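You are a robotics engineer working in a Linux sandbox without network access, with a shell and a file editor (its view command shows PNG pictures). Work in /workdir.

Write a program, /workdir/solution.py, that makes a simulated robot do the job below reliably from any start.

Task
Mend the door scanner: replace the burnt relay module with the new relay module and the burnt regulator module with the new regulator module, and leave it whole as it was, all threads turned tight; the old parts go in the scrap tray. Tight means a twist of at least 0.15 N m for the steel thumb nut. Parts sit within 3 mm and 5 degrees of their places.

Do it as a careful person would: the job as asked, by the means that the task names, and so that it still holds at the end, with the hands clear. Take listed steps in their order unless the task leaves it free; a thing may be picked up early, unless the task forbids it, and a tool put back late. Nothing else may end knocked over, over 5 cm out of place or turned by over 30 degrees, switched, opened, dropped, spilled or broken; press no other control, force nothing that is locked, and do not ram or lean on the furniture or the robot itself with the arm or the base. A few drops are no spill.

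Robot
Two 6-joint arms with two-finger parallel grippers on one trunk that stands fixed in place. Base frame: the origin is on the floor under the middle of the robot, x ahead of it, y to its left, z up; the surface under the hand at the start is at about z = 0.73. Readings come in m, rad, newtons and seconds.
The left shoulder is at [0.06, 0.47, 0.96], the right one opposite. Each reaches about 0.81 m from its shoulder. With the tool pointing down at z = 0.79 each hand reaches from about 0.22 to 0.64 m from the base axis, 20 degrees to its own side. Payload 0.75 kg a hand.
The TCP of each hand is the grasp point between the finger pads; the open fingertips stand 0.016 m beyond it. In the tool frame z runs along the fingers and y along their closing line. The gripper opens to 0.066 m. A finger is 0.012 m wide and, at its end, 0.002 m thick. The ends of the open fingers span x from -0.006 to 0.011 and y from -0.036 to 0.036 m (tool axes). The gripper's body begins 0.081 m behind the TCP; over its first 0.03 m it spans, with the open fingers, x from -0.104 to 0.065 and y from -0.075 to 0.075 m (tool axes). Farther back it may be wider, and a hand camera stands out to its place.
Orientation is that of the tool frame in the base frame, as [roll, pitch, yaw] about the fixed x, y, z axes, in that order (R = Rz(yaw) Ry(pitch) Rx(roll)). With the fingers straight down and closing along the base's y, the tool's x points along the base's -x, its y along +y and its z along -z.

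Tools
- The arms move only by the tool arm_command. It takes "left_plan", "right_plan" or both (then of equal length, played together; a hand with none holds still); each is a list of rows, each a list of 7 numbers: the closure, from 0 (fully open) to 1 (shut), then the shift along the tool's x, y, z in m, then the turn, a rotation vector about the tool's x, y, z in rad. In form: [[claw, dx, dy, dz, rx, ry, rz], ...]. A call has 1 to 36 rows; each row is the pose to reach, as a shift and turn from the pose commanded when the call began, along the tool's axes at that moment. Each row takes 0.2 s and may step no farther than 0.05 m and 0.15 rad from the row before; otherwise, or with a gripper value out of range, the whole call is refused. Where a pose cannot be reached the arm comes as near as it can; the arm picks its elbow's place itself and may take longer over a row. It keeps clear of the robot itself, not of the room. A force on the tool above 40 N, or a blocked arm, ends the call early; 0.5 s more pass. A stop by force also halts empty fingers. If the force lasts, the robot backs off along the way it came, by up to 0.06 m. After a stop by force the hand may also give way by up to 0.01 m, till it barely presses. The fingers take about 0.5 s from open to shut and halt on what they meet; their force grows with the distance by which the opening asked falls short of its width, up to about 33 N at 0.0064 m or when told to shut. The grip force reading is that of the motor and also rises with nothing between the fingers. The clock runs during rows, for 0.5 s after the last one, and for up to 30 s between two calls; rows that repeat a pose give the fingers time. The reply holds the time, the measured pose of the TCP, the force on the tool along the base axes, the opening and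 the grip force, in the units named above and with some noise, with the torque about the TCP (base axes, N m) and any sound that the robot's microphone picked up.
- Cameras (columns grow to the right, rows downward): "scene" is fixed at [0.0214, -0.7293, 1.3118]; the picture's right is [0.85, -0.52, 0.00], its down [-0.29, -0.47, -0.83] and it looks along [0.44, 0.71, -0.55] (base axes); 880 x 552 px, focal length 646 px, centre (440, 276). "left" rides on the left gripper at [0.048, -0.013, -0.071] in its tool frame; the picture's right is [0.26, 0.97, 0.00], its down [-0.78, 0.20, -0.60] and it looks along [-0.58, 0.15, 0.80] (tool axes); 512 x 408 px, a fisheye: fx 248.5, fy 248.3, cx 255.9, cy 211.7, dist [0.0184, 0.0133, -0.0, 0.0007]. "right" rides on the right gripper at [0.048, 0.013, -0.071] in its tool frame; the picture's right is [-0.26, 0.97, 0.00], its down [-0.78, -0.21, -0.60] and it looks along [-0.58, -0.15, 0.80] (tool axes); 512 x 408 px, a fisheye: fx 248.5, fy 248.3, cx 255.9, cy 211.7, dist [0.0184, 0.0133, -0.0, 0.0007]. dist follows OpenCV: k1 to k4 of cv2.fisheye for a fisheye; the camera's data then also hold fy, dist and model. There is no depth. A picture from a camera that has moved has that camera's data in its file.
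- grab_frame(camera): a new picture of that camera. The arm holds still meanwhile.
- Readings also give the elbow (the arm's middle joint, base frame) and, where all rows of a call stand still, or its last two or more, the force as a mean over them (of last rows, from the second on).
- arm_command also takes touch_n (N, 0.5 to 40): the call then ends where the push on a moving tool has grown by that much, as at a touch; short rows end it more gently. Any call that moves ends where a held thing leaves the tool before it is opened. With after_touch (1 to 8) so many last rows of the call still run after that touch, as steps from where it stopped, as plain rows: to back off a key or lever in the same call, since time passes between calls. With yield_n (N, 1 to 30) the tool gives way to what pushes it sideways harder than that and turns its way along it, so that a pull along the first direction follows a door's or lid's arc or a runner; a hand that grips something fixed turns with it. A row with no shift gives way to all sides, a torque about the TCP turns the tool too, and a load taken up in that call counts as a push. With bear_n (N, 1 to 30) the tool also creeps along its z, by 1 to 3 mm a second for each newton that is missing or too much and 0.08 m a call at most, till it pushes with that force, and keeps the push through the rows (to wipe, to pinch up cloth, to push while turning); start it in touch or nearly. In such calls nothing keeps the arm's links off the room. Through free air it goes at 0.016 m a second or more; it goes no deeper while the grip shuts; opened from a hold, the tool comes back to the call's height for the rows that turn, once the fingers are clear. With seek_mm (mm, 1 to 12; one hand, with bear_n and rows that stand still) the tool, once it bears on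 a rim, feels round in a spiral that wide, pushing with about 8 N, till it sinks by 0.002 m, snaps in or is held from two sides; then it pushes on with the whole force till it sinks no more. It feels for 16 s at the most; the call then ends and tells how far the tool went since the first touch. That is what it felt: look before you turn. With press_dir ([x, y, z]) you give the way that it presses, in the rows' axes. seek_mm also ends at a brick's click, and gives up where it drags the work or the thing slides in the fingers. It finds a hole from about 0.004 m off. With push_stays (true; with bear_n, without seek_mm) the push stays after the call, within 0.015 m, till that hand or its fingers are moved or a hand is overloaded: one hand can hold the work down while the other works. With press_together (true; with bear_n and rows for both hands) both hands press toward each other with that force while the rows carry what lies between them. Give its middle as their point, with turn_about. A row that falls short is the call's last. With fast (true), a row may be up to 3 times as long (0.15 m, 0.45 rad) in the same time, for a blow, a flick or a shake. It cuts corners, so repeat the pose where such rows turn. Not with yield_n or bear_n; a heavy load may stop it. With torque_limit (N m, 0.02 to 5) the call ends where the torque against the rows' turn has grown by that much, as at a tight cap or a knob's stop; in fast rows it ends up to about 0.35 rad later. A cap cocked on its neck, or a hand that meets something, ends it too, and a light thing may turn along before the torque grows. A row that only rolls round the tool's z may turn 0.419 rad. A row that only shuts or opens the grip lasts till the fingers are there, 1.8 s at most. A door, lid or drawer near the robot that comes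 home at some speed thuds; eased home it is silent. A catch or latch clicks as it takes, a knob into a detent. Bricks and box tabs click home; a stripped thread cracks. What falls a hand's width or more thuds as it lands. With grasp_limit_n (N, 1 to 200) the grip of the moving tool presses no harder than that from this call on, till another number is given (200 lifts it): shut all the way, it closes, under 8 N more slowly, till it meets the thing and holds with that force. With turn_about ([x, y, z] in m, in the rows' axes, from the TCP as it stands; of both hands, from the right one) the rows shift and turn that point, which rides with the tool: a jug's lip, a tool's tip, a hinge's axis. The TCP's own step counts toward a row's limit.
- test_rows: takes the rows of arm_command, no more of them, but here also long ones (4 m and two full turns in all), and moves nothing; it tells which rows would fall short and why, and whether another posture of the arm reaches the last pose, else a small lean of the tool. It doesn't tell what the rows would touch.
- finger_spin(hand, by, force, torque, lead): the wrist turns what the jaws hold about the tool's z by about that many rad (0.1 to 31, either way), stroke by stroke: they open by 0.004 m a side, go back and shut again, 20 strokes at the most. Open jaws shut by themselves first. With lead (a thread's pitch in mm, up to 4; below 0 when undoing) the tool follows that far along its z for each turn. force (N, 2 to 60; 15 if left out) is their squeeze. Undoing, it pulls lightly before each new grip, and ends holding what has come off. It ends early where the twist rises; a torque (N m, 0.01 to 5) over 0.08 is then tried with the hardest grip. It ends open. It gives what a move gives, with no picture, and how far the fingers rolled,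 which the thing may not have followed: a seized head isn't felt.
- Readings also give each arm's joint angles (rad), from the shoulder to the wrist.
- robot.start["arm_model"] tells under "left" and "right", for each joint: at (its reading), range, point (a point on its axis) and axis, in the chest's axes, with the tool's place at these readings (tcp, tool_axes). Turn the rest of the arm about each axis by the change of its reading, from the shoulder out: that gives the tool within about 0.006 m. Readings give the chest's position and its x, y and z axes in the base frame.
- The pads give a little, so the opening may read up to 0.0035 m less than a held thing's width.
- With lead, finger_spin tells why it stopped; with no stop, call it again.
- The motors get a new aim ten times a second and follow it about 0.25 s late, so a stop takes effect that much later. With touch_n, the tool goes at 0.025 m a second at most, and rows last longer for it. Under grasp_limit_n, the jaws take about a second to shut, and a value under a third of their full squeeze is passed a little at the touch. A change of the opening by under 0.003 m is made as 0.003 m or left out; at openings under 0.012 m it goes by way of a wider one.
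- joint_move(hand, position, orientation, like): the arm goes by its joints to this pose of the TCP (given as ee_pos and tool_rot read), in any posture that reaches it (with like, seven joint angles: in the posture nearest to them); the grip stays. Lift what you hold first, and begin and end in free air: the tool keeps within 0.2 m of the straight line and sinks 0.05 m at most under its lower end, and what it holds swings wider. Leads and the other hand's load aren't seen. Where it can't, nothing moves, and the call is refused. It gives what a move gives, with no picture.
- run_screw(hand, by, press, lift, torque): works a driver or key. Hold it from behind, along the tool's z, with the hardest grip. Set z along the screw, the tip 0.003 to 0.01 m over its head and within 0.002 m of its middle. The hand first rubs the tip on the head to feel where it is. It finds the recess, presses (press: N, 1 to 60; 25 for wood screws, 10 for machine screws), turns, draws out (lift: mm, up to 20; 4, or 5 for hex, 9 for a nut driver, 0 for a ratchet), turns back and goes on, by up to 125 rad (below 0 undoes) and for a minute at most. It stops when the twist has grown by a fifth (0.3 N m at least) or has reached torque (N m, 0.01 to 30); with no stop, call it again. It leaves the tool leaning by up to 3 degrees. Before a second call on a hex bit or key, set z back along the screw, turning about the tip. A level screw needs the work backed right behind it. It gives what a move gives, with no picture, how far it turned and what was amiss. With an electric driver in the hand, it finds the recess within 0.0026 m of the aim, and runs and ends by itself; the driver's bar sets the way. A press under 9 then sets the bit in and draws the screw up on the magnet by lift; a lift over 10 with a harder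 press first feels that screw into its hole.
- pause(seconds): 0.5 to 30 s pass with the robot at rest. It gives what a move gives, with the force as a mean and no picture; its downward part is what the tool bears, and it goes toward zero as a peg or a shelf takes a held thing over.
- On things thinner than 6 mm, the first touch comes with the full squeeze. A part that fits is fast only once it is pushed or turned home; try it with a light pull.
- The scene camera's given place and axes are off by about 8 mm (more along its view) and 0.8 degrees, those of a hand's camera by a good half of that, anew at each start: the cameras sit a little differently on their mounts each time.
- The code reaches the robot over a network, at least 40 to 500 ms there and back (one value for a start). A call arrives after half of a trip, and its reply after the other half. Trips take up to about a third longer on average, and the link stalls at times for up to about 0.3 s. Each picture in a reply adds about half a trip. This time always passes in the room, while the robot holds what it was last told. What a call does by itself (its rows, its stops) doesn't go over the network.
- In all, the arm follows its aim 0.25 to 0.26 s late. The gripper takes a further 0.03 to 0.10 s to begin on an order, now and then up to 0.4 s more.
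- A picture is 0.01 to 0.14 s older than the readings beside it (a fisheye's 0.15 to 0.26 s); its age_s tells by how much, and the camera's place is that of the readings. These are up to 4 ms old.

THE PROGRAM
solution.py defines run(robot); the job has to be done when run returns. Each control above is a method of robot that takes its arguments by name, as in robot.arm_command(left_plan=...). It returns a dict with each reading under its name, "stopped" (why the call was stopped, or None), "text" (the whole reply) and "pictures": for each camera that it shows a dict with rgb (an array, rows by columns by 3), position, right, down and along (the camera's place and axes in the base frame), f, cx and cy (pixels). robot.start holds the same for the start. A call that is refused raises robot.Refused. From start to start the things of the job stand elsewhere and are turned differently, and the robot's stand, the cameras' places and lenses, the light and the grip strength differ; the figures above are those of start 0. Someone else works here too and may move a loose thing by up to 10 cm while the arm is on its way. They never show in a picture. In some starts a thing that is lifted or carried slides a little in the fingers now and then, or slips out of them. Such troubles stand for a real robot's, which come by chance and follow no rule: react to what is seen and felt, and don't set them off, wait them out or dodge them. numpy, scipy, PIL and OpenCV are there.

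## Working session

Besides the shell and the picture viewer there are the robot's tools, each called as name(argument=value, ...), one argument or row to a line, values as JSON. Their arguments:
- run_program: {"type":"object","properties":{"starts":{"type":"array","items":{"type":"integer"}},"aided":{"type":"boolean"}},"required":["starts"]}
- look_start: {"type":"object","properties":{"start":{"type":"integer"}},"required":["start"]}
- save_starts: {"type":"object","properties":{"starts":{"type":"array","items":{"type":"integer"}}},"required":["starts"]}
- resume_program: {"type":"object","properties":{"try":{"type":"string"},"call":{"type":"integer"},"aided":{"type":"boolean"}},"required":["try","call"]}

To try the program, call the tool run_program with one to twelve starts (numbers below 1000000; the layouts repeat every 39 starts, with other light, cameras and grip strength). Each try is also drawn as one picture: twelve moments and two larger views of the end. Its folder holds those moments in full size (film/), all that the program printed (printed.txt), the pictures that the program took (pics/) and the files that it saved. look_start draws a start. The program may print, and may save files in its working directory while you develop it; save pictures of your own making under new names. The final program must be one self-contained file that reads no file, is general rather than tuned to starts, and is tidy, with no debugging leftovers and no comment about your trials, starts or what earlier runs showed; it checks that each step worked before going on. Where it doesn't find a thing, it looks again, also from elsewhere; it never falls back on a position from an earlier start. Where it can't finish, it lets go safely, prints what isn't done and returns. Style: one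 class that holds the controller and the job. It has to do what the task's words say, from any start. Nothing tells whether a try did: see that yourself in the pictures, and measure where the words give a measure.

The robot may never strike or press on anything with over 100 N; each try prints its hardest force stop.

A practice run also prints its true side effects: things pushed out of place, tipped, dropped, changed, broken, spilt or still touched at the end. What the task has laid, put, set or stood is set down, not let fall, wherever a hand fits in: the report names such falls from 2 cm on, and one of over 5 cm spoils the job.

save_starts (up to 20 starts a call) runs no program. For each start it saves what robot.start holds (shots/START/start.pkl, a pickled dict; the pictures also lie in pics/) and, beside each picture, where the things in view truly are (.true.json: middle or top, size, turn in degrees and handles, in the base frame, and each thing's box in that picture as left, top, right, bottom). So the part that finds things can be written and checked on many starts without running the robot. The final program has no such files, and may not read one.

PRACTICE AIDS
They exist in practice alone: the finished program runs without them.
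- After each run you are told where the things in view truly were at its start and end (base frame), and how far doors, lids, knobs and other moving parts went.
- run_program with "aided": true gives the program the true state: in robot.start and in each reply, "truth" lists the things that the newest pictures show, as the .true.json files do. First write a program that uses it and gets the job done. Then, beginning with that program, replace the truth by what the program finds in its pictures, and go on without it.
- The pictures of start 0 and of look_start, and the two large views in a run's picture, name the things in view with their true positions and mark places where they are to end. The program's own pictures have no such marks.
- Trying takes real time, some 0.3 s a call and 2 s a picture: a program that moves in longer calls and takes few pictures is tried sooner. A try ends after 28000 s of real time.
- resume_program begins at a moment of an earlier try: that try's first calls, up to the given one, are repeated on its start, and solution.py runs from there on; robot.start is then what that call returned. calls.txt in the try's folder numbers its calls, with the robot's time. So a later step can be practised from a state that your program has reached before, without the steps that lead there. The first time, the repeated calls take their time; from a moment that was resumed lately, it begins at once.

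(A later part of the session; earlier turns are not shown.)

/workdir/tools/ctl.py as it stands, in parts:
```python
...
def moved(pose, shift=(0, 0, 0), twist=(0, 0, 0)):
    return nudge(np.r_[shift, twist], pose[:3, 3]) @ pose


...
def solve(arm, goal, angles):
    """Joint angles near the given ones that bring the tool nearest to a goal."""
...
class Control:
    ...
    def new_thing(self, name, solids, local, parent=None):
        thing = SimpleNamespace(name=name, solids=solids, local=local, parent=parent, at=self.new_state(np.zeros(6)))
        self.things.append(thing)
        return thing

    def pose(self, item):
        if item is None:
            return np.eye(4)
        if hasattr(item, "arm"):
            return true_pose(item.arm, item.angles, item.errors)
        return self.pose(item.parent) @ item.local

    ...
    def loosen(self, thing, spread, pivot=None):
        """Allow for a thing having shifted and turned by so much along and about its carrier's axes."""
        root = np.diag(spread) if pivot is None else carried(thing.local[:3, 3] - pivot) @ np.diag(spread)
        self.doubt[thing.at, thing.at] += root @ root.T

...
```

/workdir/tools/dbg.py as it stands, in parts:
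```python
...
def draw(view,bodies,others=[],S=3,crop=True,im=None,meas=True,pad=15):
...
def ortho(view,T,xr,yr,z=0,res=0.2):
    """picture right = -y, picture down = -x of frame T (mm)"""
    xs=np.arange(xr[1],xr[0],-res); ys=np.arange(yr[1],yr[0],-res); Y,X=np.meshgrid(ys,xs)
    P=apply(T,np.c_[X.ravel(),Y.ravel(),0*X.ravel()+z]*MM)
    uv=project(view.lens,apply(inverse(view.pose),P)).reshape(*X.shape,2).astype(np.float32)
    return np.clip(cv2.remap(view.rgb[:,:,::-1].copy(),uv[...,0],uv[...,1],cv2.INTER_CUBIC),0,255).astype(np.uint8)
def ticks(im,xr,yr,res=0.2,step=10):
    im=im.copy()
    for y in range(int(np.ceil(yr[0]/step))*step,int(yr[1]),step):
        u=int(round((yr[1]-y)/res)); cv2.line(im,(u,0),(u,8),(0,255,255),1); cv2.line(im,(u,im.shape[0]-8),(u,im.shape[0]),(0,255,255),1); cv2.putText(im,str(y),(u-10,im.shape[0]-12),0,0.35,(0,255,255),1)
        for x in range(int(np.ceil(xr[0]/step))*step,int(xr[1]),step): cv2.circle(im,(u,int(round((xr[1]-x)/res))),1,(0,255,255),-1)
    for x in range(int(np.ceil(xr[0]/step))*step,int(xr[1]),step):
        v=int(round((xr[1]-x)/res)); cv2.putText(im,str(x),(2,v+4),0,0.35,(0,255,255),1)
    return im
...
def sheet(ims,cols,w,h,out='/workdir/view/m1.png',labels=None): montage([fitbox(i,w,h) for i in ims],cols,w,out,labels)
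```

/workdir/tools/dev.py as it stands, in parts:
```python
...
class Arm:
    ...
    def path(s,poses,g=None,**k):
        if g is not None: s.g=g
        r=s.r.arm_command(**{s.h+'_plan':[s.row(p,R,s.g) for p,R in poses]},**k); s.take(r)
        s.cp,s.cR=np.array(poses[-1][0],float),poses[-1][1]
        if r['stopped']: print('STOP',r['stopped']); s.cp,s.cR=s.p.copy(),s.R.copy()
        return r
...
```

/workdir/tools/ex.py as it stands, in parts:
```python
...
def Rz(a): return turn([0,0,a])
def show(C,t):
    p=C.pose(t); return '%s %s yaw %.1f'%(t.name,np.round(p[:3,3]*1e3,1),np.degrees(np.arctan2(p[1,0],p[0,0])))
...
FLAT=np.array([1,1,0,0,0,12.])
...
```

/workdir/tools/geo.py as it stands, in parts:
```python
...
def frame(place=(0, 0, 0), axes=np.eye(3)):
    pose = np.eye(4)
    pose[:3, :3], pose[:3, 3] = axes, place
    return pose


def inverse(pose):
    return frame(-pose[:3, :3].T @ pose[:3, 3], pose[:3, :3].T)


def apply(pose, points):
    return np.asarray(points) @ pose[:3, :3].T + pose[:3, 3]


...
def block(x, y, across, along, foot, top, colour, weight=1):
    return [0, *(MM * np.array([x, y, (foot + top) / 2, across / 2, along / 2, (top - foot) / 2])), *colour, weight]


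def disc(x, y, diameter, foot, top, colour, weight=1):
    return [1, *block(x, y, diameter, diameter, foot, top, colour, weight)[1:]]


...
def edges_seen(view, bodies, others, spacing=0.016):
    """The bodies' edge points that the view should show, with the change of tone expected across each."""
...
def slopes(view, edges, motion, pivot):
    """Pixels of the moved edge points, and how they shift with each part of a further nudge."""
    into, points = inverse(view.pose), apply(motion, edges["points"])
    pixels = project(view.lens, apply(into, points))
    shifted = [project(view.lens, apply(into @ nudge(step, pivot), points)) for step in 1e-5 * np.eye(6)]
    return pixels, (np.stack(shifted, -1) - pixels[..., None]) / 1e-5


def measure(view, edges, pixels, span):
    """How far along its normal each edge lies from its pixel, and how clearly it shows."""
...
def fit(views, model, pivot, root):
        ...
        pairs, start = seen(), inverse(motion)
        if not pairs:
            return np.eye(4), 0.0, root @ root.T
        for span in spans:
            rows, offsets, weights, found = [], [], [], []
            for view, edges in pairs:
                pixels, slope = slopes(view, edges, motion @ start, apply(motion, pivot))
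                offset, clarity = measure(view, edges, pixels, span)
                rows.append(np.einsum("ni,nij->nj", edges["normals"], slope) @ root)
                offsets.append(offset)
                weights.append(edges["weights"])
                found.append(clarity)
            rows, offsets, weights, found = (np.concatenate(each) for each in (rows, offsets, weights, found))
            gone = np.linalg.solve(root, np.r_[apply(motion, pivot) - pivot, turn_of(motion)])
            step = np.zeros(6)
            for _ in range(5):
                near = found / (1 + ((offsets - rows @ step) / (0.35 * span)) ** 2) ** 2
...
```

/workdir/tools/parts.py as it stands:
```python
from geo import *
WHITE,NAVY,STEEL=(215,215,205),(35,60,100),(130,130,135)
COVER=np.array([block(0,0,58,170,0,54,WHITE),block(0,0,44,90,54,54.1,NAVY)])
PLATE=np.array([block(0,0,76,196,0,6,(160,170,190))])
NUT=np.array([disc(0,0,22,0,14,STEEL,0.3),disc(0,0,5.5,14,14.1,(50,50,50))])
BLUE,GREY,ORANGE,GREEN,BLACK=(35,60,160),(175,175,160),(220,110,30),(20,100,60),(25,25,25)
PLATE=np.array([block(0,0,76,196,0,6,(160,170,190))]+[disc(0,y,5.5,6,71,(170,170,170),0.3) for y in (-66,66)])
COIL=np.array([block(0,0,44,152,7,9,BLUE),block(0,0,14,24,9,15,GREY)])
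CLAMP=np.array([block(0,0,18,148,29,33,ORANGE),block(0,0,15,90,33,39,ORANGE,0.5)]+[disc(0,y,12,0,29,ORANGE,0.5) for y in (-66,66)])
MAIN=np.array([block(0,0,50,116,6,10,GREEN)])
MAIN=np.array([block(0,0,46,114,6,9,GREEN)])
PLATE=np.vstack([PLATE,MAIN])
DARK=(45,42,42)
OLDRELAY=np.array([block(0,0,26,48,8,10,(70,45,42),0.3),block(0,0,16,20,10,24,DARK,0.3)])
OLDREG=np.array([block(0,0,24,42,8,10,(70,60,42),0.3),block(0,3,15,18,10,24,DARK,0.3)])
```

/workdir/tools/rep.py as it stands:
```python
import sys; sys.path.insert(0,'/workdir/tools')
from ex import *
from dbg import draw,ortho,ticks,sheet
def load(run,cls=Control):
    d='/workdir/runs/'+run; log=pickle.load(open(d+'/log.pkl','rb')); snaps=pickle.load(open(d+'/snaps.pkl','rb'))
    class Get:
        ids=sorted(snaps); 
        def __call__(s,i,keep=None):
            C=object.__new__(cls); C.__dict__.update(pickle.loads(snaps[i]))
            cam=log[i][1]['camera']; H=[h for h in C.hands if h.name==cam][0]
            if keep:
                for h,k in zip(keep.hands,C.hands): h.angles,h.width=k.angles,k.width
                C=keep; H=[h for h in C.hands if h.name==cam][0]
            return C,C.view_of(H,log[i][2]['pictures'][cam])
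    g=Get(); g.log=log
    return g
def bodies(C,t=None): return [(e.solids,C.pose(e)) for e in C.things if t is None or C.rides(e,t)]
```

View /workdir/view/m1.png

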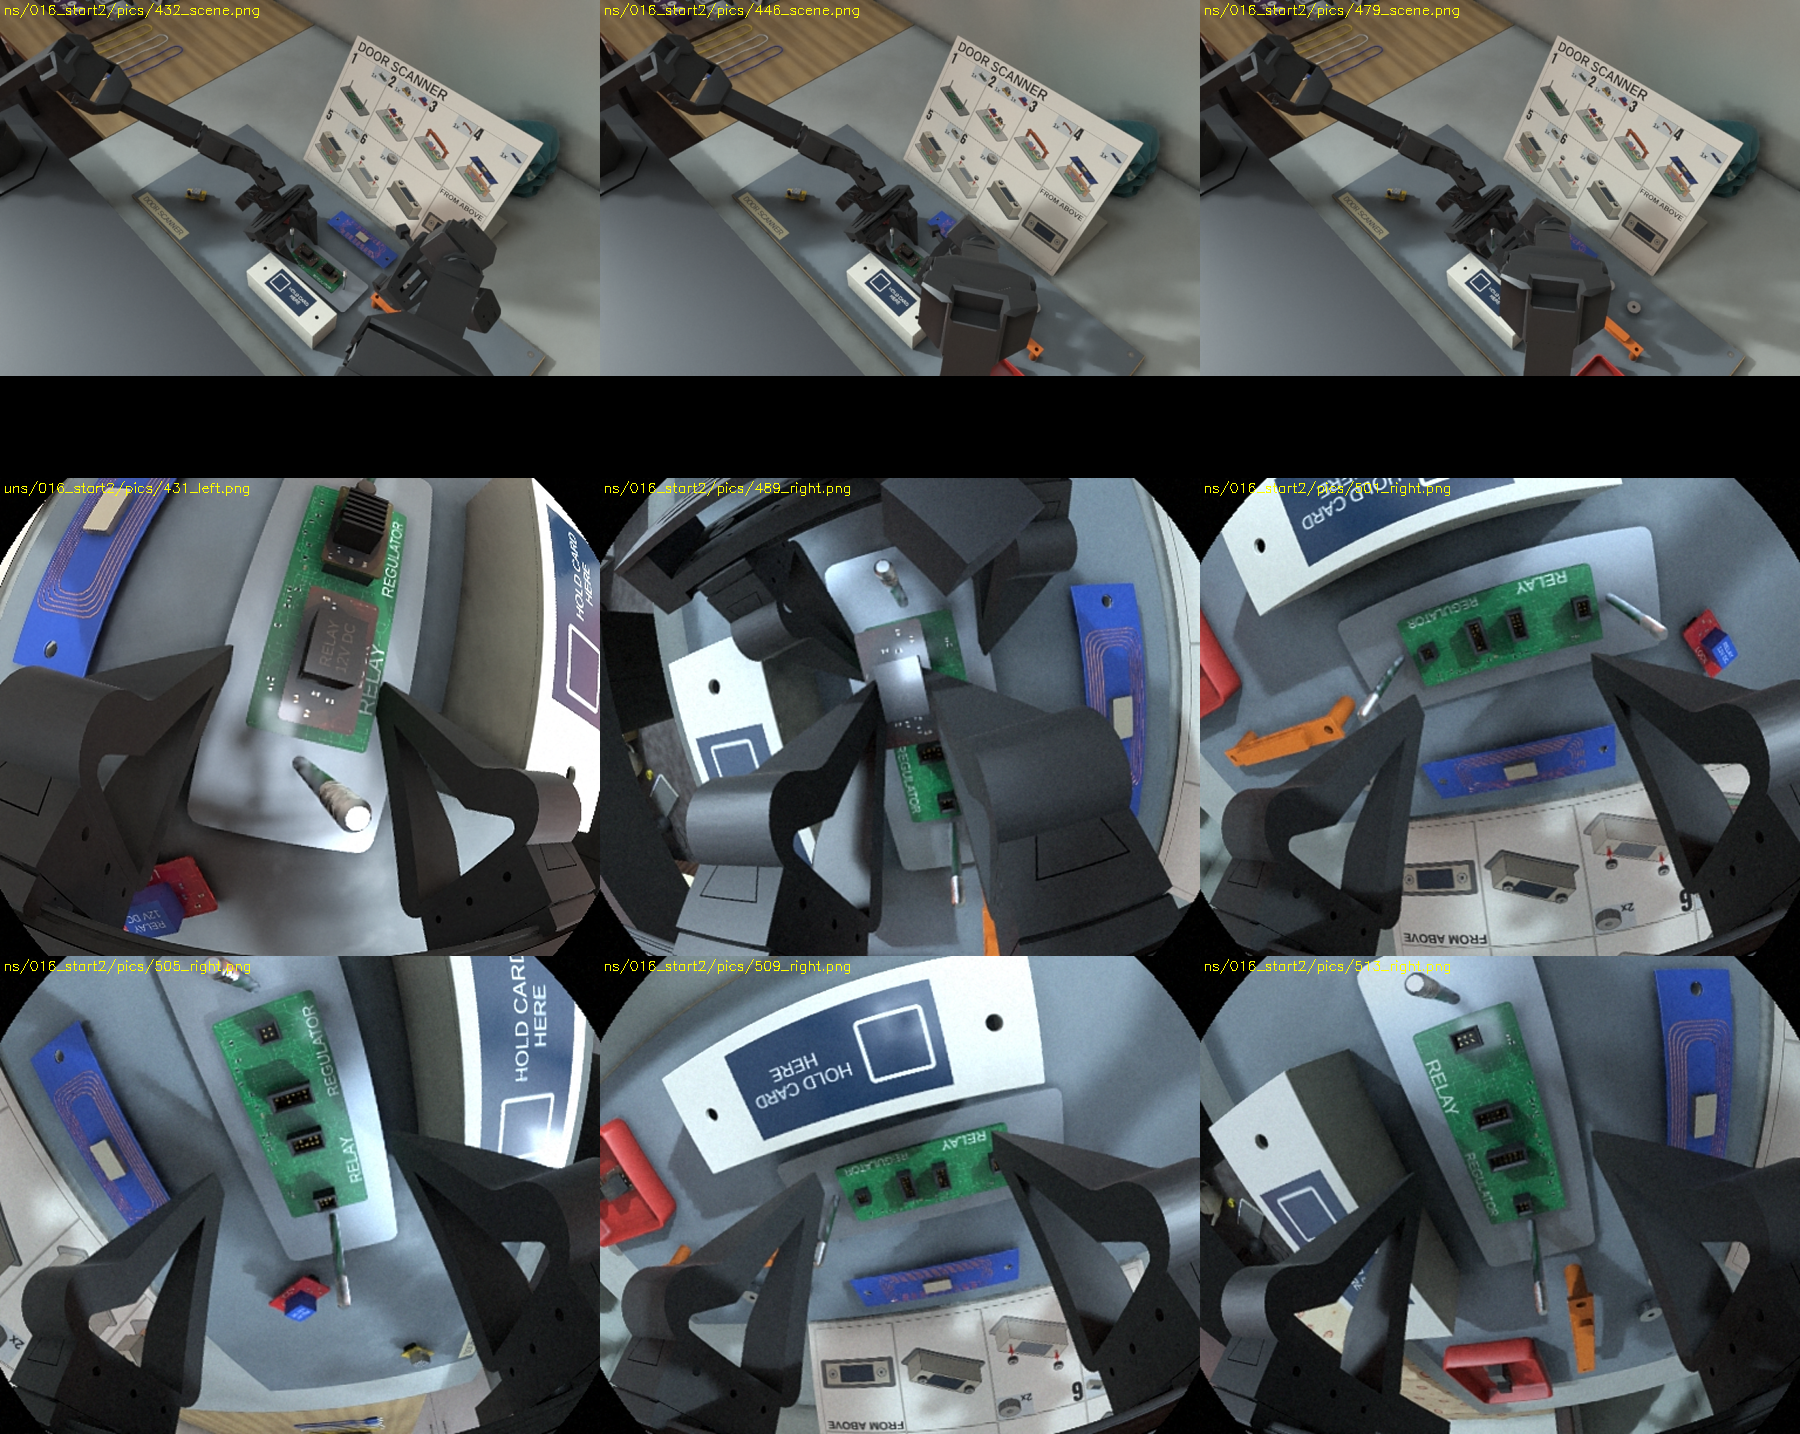

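```bash
cd /workdir
python3 - <<'E'
import sys; sys.path.insert(0,'/workdir/tools')
from rep import *
g=load('016_start2'); print(g.ids)
ims=[]
for i in (g.ids[-4],g.ids[-3],g.ids[-1]):
    C,v=g(i); P=C.things[0]; P.solids=PLATE; C.loosen(P,0.001*FLAT); print(C.see(v,P)); T=C.pose(P); v.rgb=255*(v.rgb/255)**0.55
    for z in (9,17):
        ims.append(ticks(ortho(v,T,(-18,18),(-60,60),z,0.13),(-18,18),(-60,60),0.13,5))
sheet(ims,2,924,278)
E
tail -1 runs/016_start2/calls.txt
```

```text
[2, 5, 7, 9, 11, 23, 24, 26, 32, 38, 48, 55, 61, 70, 80, 91, 95, 99, 103]
0.6923642239374943
0.7733074255339285
0.7429292781406307
458 647.3 s arm_command
```

View /workdir/view/m1.png

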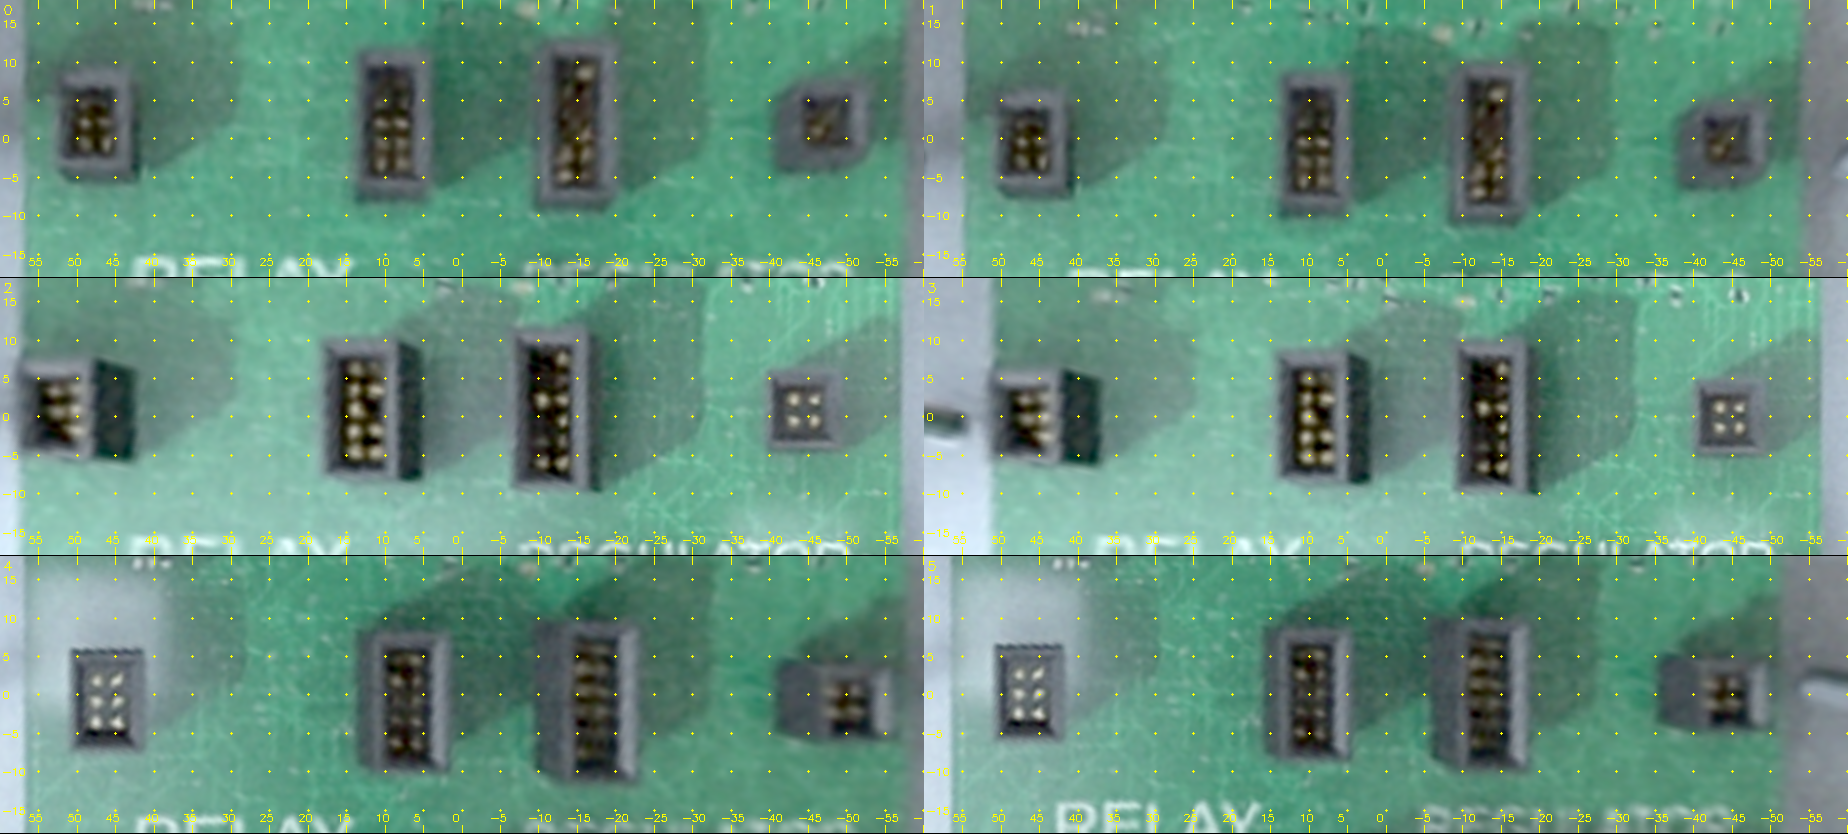

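```bash
cd /workdir && cat >> tools/parts.py <<'E'
RED,YELLOW,CUBE=(170,30,35),(200,165,40),(45,75,190)
SOCKETS=np.array([block(0,y,w,9.3,9,17,(45,45,48)) for y,w in ((46.5,12),(9.5,17.2),(-13.5,19.8),(-44.5,9.5))])
PLATE=np.vstack([PLATE,SOCKETS])
RELAY=np.array([block(0,0,26,48,8,10,RED),block(0,0,15.5,20,10,24,CUBE),block(0,18.5,8.1,5.6,0,8,BLACK),block(0,-18.5,13.2,5.6,0,8,BLACK)])
REG=np.array([block(0,0,24,42,8,10,YELLOW),block(0,3,15,18,10,24,(150,150,150),0.3),disc(2.5,-14,7.5,10,21,(70,70,130),0.5),block(0,15.5,15.7,5.6,0,8,BLACK),block(0,-15.5,5.6,5.6,0,8,BLACK)])
E
python3 - <<'E'
import sys; sys.path.insert(0,'/workdir/tools')
from rep import *
g=load('015_start2'); print(g.ids)
ims=[]
for name,sol,p,a,ids in (('relay',RELAY,[.443,.014],36,g.ids[-8:-6]),('reg',REG,[.341,.181],126,g.ids[-4:])):
  C=None
  for i in ids:
    first=C is None
    C,v=g(i,C)
    if first: T=C.new_thing(name,sol,frame([*p,.741],Rz(np.radians(a+90)))); C.loosen(T,0.004*FLAT)
    print(C.see(v,T),show(C,T))
    ims.append(draw(v,bodies(C,T),S=6,pad=6))
    for z in (10,24):
        ims.append(ticks(ortho(v,C.pose(T),(-20,20),(-32,32),z,0.14),(-20,20),(-32,32),0.14,5))
sheet(ims,6,310,250)
E
```

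```text
[2, 7, 13, 15, 17, 19, 24, 30, 34, 36, 38, 40, 47, 51, 55, 59, 64, 68, 72, 76, 80, 84, 88, 92]
0.561174620552766 relay [442.5  13.8 741. ] yaw 126.8
0.5613138587598593 relay [442.5  13.9 741. ] yaw 127.1
0.707546453301911 reg [340.9 180.8 741. ] yaw -143.6
0.7464872200729965 reg [340.9 180.8 741. ] yaw -143.6
0.7414685404256113 reg [340.9 180.7 741. ] yaw -144.3
0.3449145638759836 reg [340.9 180.7 741. ] yaw -144.3
```

View /workdir/view/m1.png

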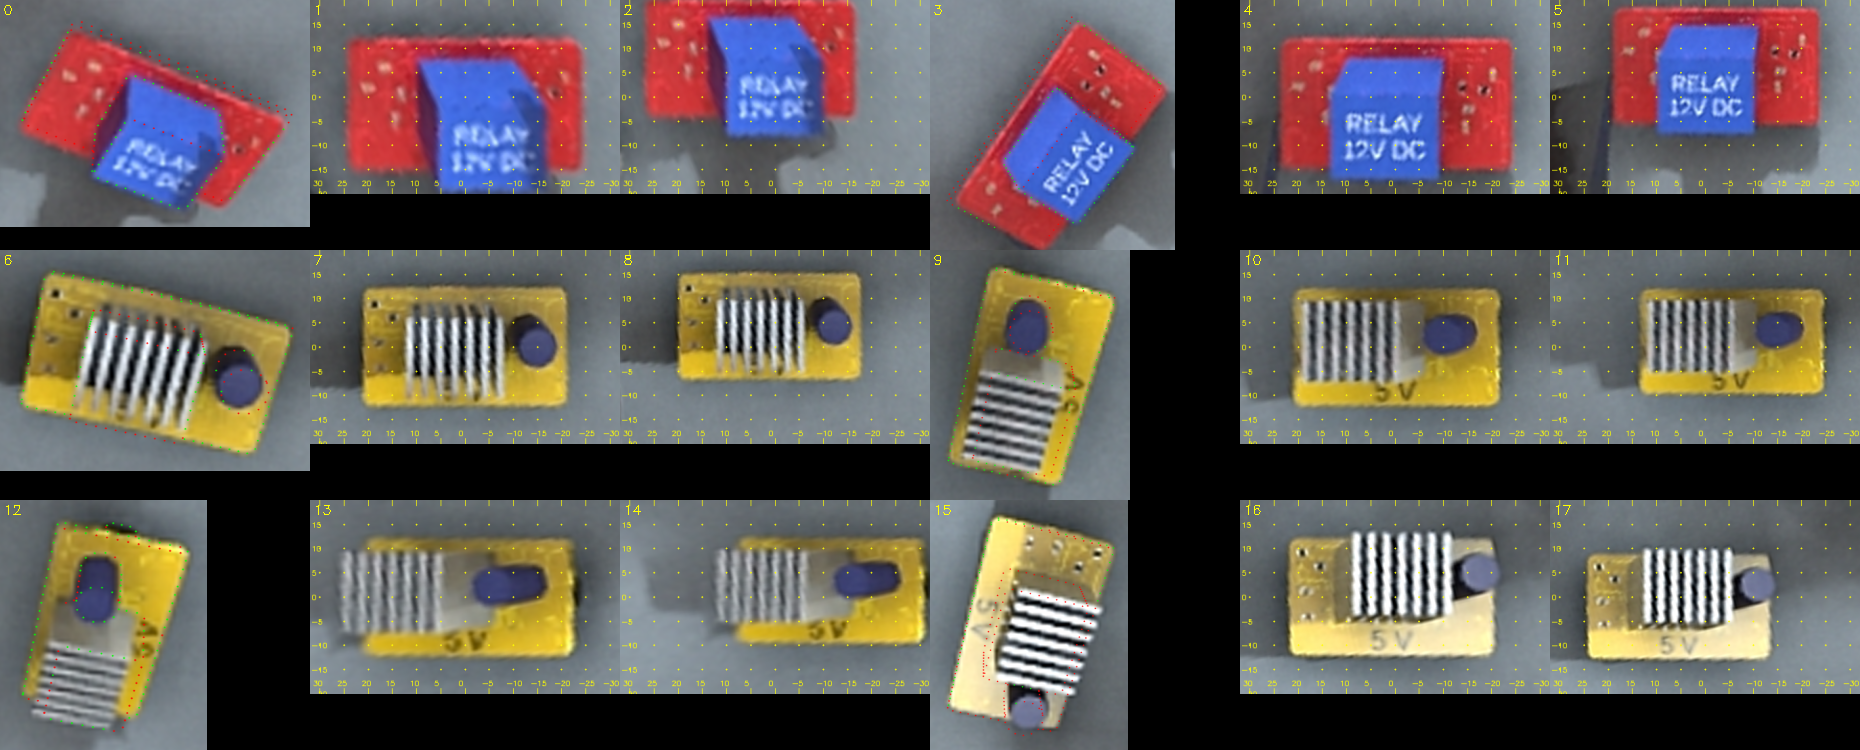

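```bash
cd /workdir && cat > tools/refine.py <<'E'
from rep import *
def refine(solids,shots,prior=0.7,iters=6,free=None):
    """shots: list of (view,pose,others). Optimises solids' centre/half sizes and per-view shifts."""
    solids=solids.copy(); s0=solids.copy(); n=len(solids); poses=[p.copy() for _,p,_ in shots]; m=len(shots); gone=np.zeros((m,6))
    ps=np.array([.001,.001,.0004,.003,.003,.01])
    for it in range(iters):
        A=[];b=[];w=[]; cols=[[] for _ in range(n)]
        for k,(v,_,others) in enumerate(shots):
            e=edges_seen(v,[(solids,poses[k])],others,0.008)
            if len(e['points'])<5: continue
            px,sl=slopes(v,e,np.eye(4),poses[k][:3,3]); off,cl=measure(v,e,px,3 if it<2 else 2)
            rows=np.einsum('ni,nij->nj',e['normals'],sl); loc=apply(inverse(poses[k]),e['points']); own=e['owners']//3
            g=rows[:,:3]@poses[k][:3,:3]; co=(loc-solids[own,1:4])/solids[own,4:7]
            a=np.zeros((len(px),6*n+6*m)); a[:,6*n+6*k:6*n+6*k+6]=rows
            for i,o in enumerate(own):
                a[i,6*o:6*o+3]=g[i]; h=g[i]*co[i]
                if solids[o,0]: h=np.array([h[0]+h[1],0,h[2]])
                a[i,6*o+3:6*o+6]=h
            A.append(a);b.append(off);w.append(cl/(1+(off/1.0)**2)*np.where(e['weights']>0,1,0))
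        A,b,w=np.vstack(A),np.concatenate(b),np.concatenate(w)
        pr=np.full((n,6),prior*MM); pr[0,:2]=1e-6
        pr=np.r_[pr.ravel(),np.tile(ps,m)]; cur=np.r_[(solids-s0)[:,1:7].ravel(),gone.ravel()]
        N=(A.T*w)@A+np.diag(1/pr**2); d=np.linalg.solve(N,(A.T*w)@b-cur/pr**2)
        solids[:,1:7]+=d[:6*n].reshape(n,6); r=solids[:,0]==1; solids[r,5]=solids[r,4]; s0[r,5]=s0[r,4]
        for k in range(m): st=d[6*n+6*k:6*n+6*k+6]; gone[k]+=st; poses[k]=moved(poses[k],st[:3],st[3:])
    sd=np.sqrt(np.diag(np.linalg.inv(N)))[:6*n].reshape(n,6)*1e3
    for s,d in zip(solids,sd):
        c,h=s[1:4]*1e3,s[4:7]*1e3; print('  %s x %.1f y %.1f  size %.1f x %.1f  z %.1f..%.1f   sd'%('disc' if s[0] else 'block',c[0],c[1],2*h[0],2*h[1],c[2]-h[2],c[2]+h[2]),np.round(d,1))
    return solids,poses
E
python3 - <<'E'
import sys; sys.path.insert(0,'/workdir/tools')
from refine import *
g=load('015_start2')
REG2=np.array([block(0,0,24,42,8,10,YELLOW),block(2,3,15,18,10,24,(150,150,150),0.3),disc(2.5,-13.5,7.5,10,22,(70,70,130),0.5),block(0,15.5,15.7,5.6,0,8,BLACK),block(0,-15.5,5.6,5.6,0,8,BLACK)])
REL2=RELAY.copy(); REL2[1,1]=.0015
for name,sol,p,a,ids in (('relay',REL2,[.443,.014],36,g.ids[-8:-4]),('reg',REG2,[.341,.181],126,g.ids[-4:])):
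  C=None; shots=[]
  for i in ids:
    first=C is None
    C,v=g(i,C)
    if first: T=C.new_thing(name,sol,frame([*p,.741],Rz(np.radians(a+90)))); C.loosen(T,0.004*FLAT)
    print(C.see(v,T),show(C,T)); shots.append((v,C.pose(T),[]))
  refine(sol,shots)
g=load('016_start2'); shots=[]
for i in g.ids[-4:]:
    C,v=g(i); P=C.things[0]; P.solids=PLATE; C.loosen(P,0.001*FLAT); print(C.see(v,P)); shots.append((v,C.pose(P),[]))
refine(PLATE,shots)
for run,name,ids in (('013_start2','clamp',slice(-6,None)),('011_start2','coil',slice(-6,None))):
  g=load(run); shots=[]
  for i in g.ids[ids]:
    C,v=g(i); P=C.things[0]; P.solids=PLATE[:4]; C.things=[P]
    T=C.new_thing(name,CLAMP if name=='clamp' else COIL,frame([0,0,.006 if name=='clamp' else .039]),P)
    C.loosen(P,0.001*FLAT); print(C.see(v,P)); shots.append((v,C.pose(T),[(P.solids,C.pose(P))]))
  refine(T.solids,shots)
E
```

```text
0.6975980405503892 relay [442.3  14.2 741. ] yaw 126.7
0.7520478337116591 relay [442.1  14.5 741. ] yaw 126.9
0.7771987486630679 relay [442.1  14.4 741. ] yaw 126.1
0.7521660522482861 relay [442.2  14.6 741. ] yaw 125.7
  block x -0.0 y -0.0  size 26.4 x 48.1  z 8.0..9.6   sd [0.  0.  0.6 0.1 0.1 0.6]
  block x 1.8 y 0.2  size 15.6 x 19.6  z 10.3..24.2   sd [0.1 0.1 0.5 0.1 0.1 0.2]
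  block x 0.0 y 18.5  size 8.1 x 5.6  z 0.0..8.0   sd [0.7 0.7 0.7 0.7 0.7 0.7]
  block x 0.0 y -18.5  size 13.2 x 5.6  z 0.0..8.0   sd [0.7 0.7 0.7 0.7 0.7 0.7]
0.7902888277977557 reg [340.9 180.7 741. ] yaw -143.6
0.8497852411212463 reg [340.9 180.7 741. ] yaw -143.5
0.8141136791095032 reg [340.8 180.7 741. ] yaw -144.3
0.5009141875096124 reg [340.8 180.7 741. ] yaw -144.4
  block x -0.0 y -0.0  size 24.2 x 42.4  z 8.8..9.3   sd [0.  0.  0.4 0.1 0.1 0.2]
  block x 2.1 y 3.1  size 14.9 x 18.2  z 10.3..23.9   sd [0.1 0.1 0.4 0.1 0.1 0.2]
  disc x 3.1 y -13.0  size 7.5 x 7.5  z 10.0..21.0   sd [0.1 0.1 0.4 0.1 0.7 0.3]
  block x 0.0 y 15.5  size 15.7 x 5.6  z 0.0..8.0   sd [0.7 0.7 0.7 0.7 0.7 0.7]
  block x 0.2 y -15.2  size 5.8 x 5.1  z 0.3..8.0   sd [0.5 0.6 0.7 0.5 0.6 0.7]
0.6782370528455645
0.6819313518215697
0.6103921481842552
0.6997351122036837
  block x -0.0 y 0.0  size 76.2 x 196.3  z -0.3..5.8   sd [0.  0.  0.5 0.1 0.3 0.4]
  disc x -0.0 y -65.9  size 5.6 x 5.6  z 5.8..70.3   sd [0.1 0.2 0.4 0.1 0.7 0.4]
  disc x 0.2 y 65.7  size 4.6 x 4.6  z 5.9..71.0   sd [0.1 0.2 0.4 0.1 0.7 0.3]
  block x 0.1 y 0.0  size 45.8 x 113.8  z 4.9..10.2   sd [0.1 0.1 0.4 0.1 0.1 0.4]
  block x 0.3 y 46.7  size 12.4 x 8.7  z 9.1..17.0   sd [0.1 0.2 0.5 0.1 0.1 0.5]
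  block x 0.1 y 9.5  size 17.0 x 9.0  z 9.2..17.3   sd [0.1 0.1 0.5 0.1 0.1 0.5]
  block x 0.1 y -13.6  size 19.9 x 9.1  z 9.0..17.3   sd [0.1 0.1 0.5 0.1 0.1 0.5]
  block x 0.2 y -44.7  size 9.5 x 8.8  z 9.3..17.5   sd [0.1 0.2 0.5 0.1 0.1 0.5]
0.5373092841346832
0.7074835148271157
0.7155554335360456
0.5536539666604926
0.7674989932971398
0.7851894341280853
  block x -0.0 y 0.0  size 18.2 x 149.2  z 30.7..31.5   sd [0.  0.  0.4 0.  0.3 0.2]
  block x 0.1 y 0.0  size 14.4 x 90.7  z 32.5..40.0   sd [0.1 0.2 0.4 0.1 0.2 0.2]
  disc x -0.1 y -65.9  size 12.3 x 12.3  z 0.0..29.0   sd [0.5 0.5 0.6 0.5 0.7 0.6]
  disc x -0.2 y 66.0  size 12.5 x 12.5  z -0.1..29.0   sd [0.5 0.5 0.7 0.5 0.7 0.7]
0.753582181226068
0.8693894262537636
0.7789740242850228
0.9208761349938693
0.6585340627427355
0.8840749524716657
  block x 0.0 y 0.0  size 44.2 x 152.7  z 7.9..8.8   sd [0.  0.  0.4 0.1 0.2 0.2]
  block x 0.0 y 0.1  size 14.2 x 24.2  z 11.0..14.2   sd [0.1 0.1 0.4 0.  0.1 0.2]
```

```bash
cd /workdir; ls; ls runs | tail -20; wc -l tools/*.py solution.py
```

```text
pics
runs
shots
solution.py
start0
tools
view
002_start1
004_start0
005_start2
006_start13
006_start2
006_start5
007_start2
008_start2
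009_start2
010_start2
011_start2
012_start2
013_start2
014_start2
015_start2
016_start2
  317 tools/ctl.py
   50 tools/dbg.py
   42 tools/dev.py
   31 tools/ex.py
   63 tools/fingerba.py
  265 tools/geo.py
   29 tools/kin.py
   17 tools/lagan.py
   15 tools/mont.py
   20 tools/parts.py
   29 tools/refine.py
   17 tools/rep.py
   20 tools/stiff.py
   10 tools/summ.py
   33 tools/vis.py
   36 solution.py
  994 total
```

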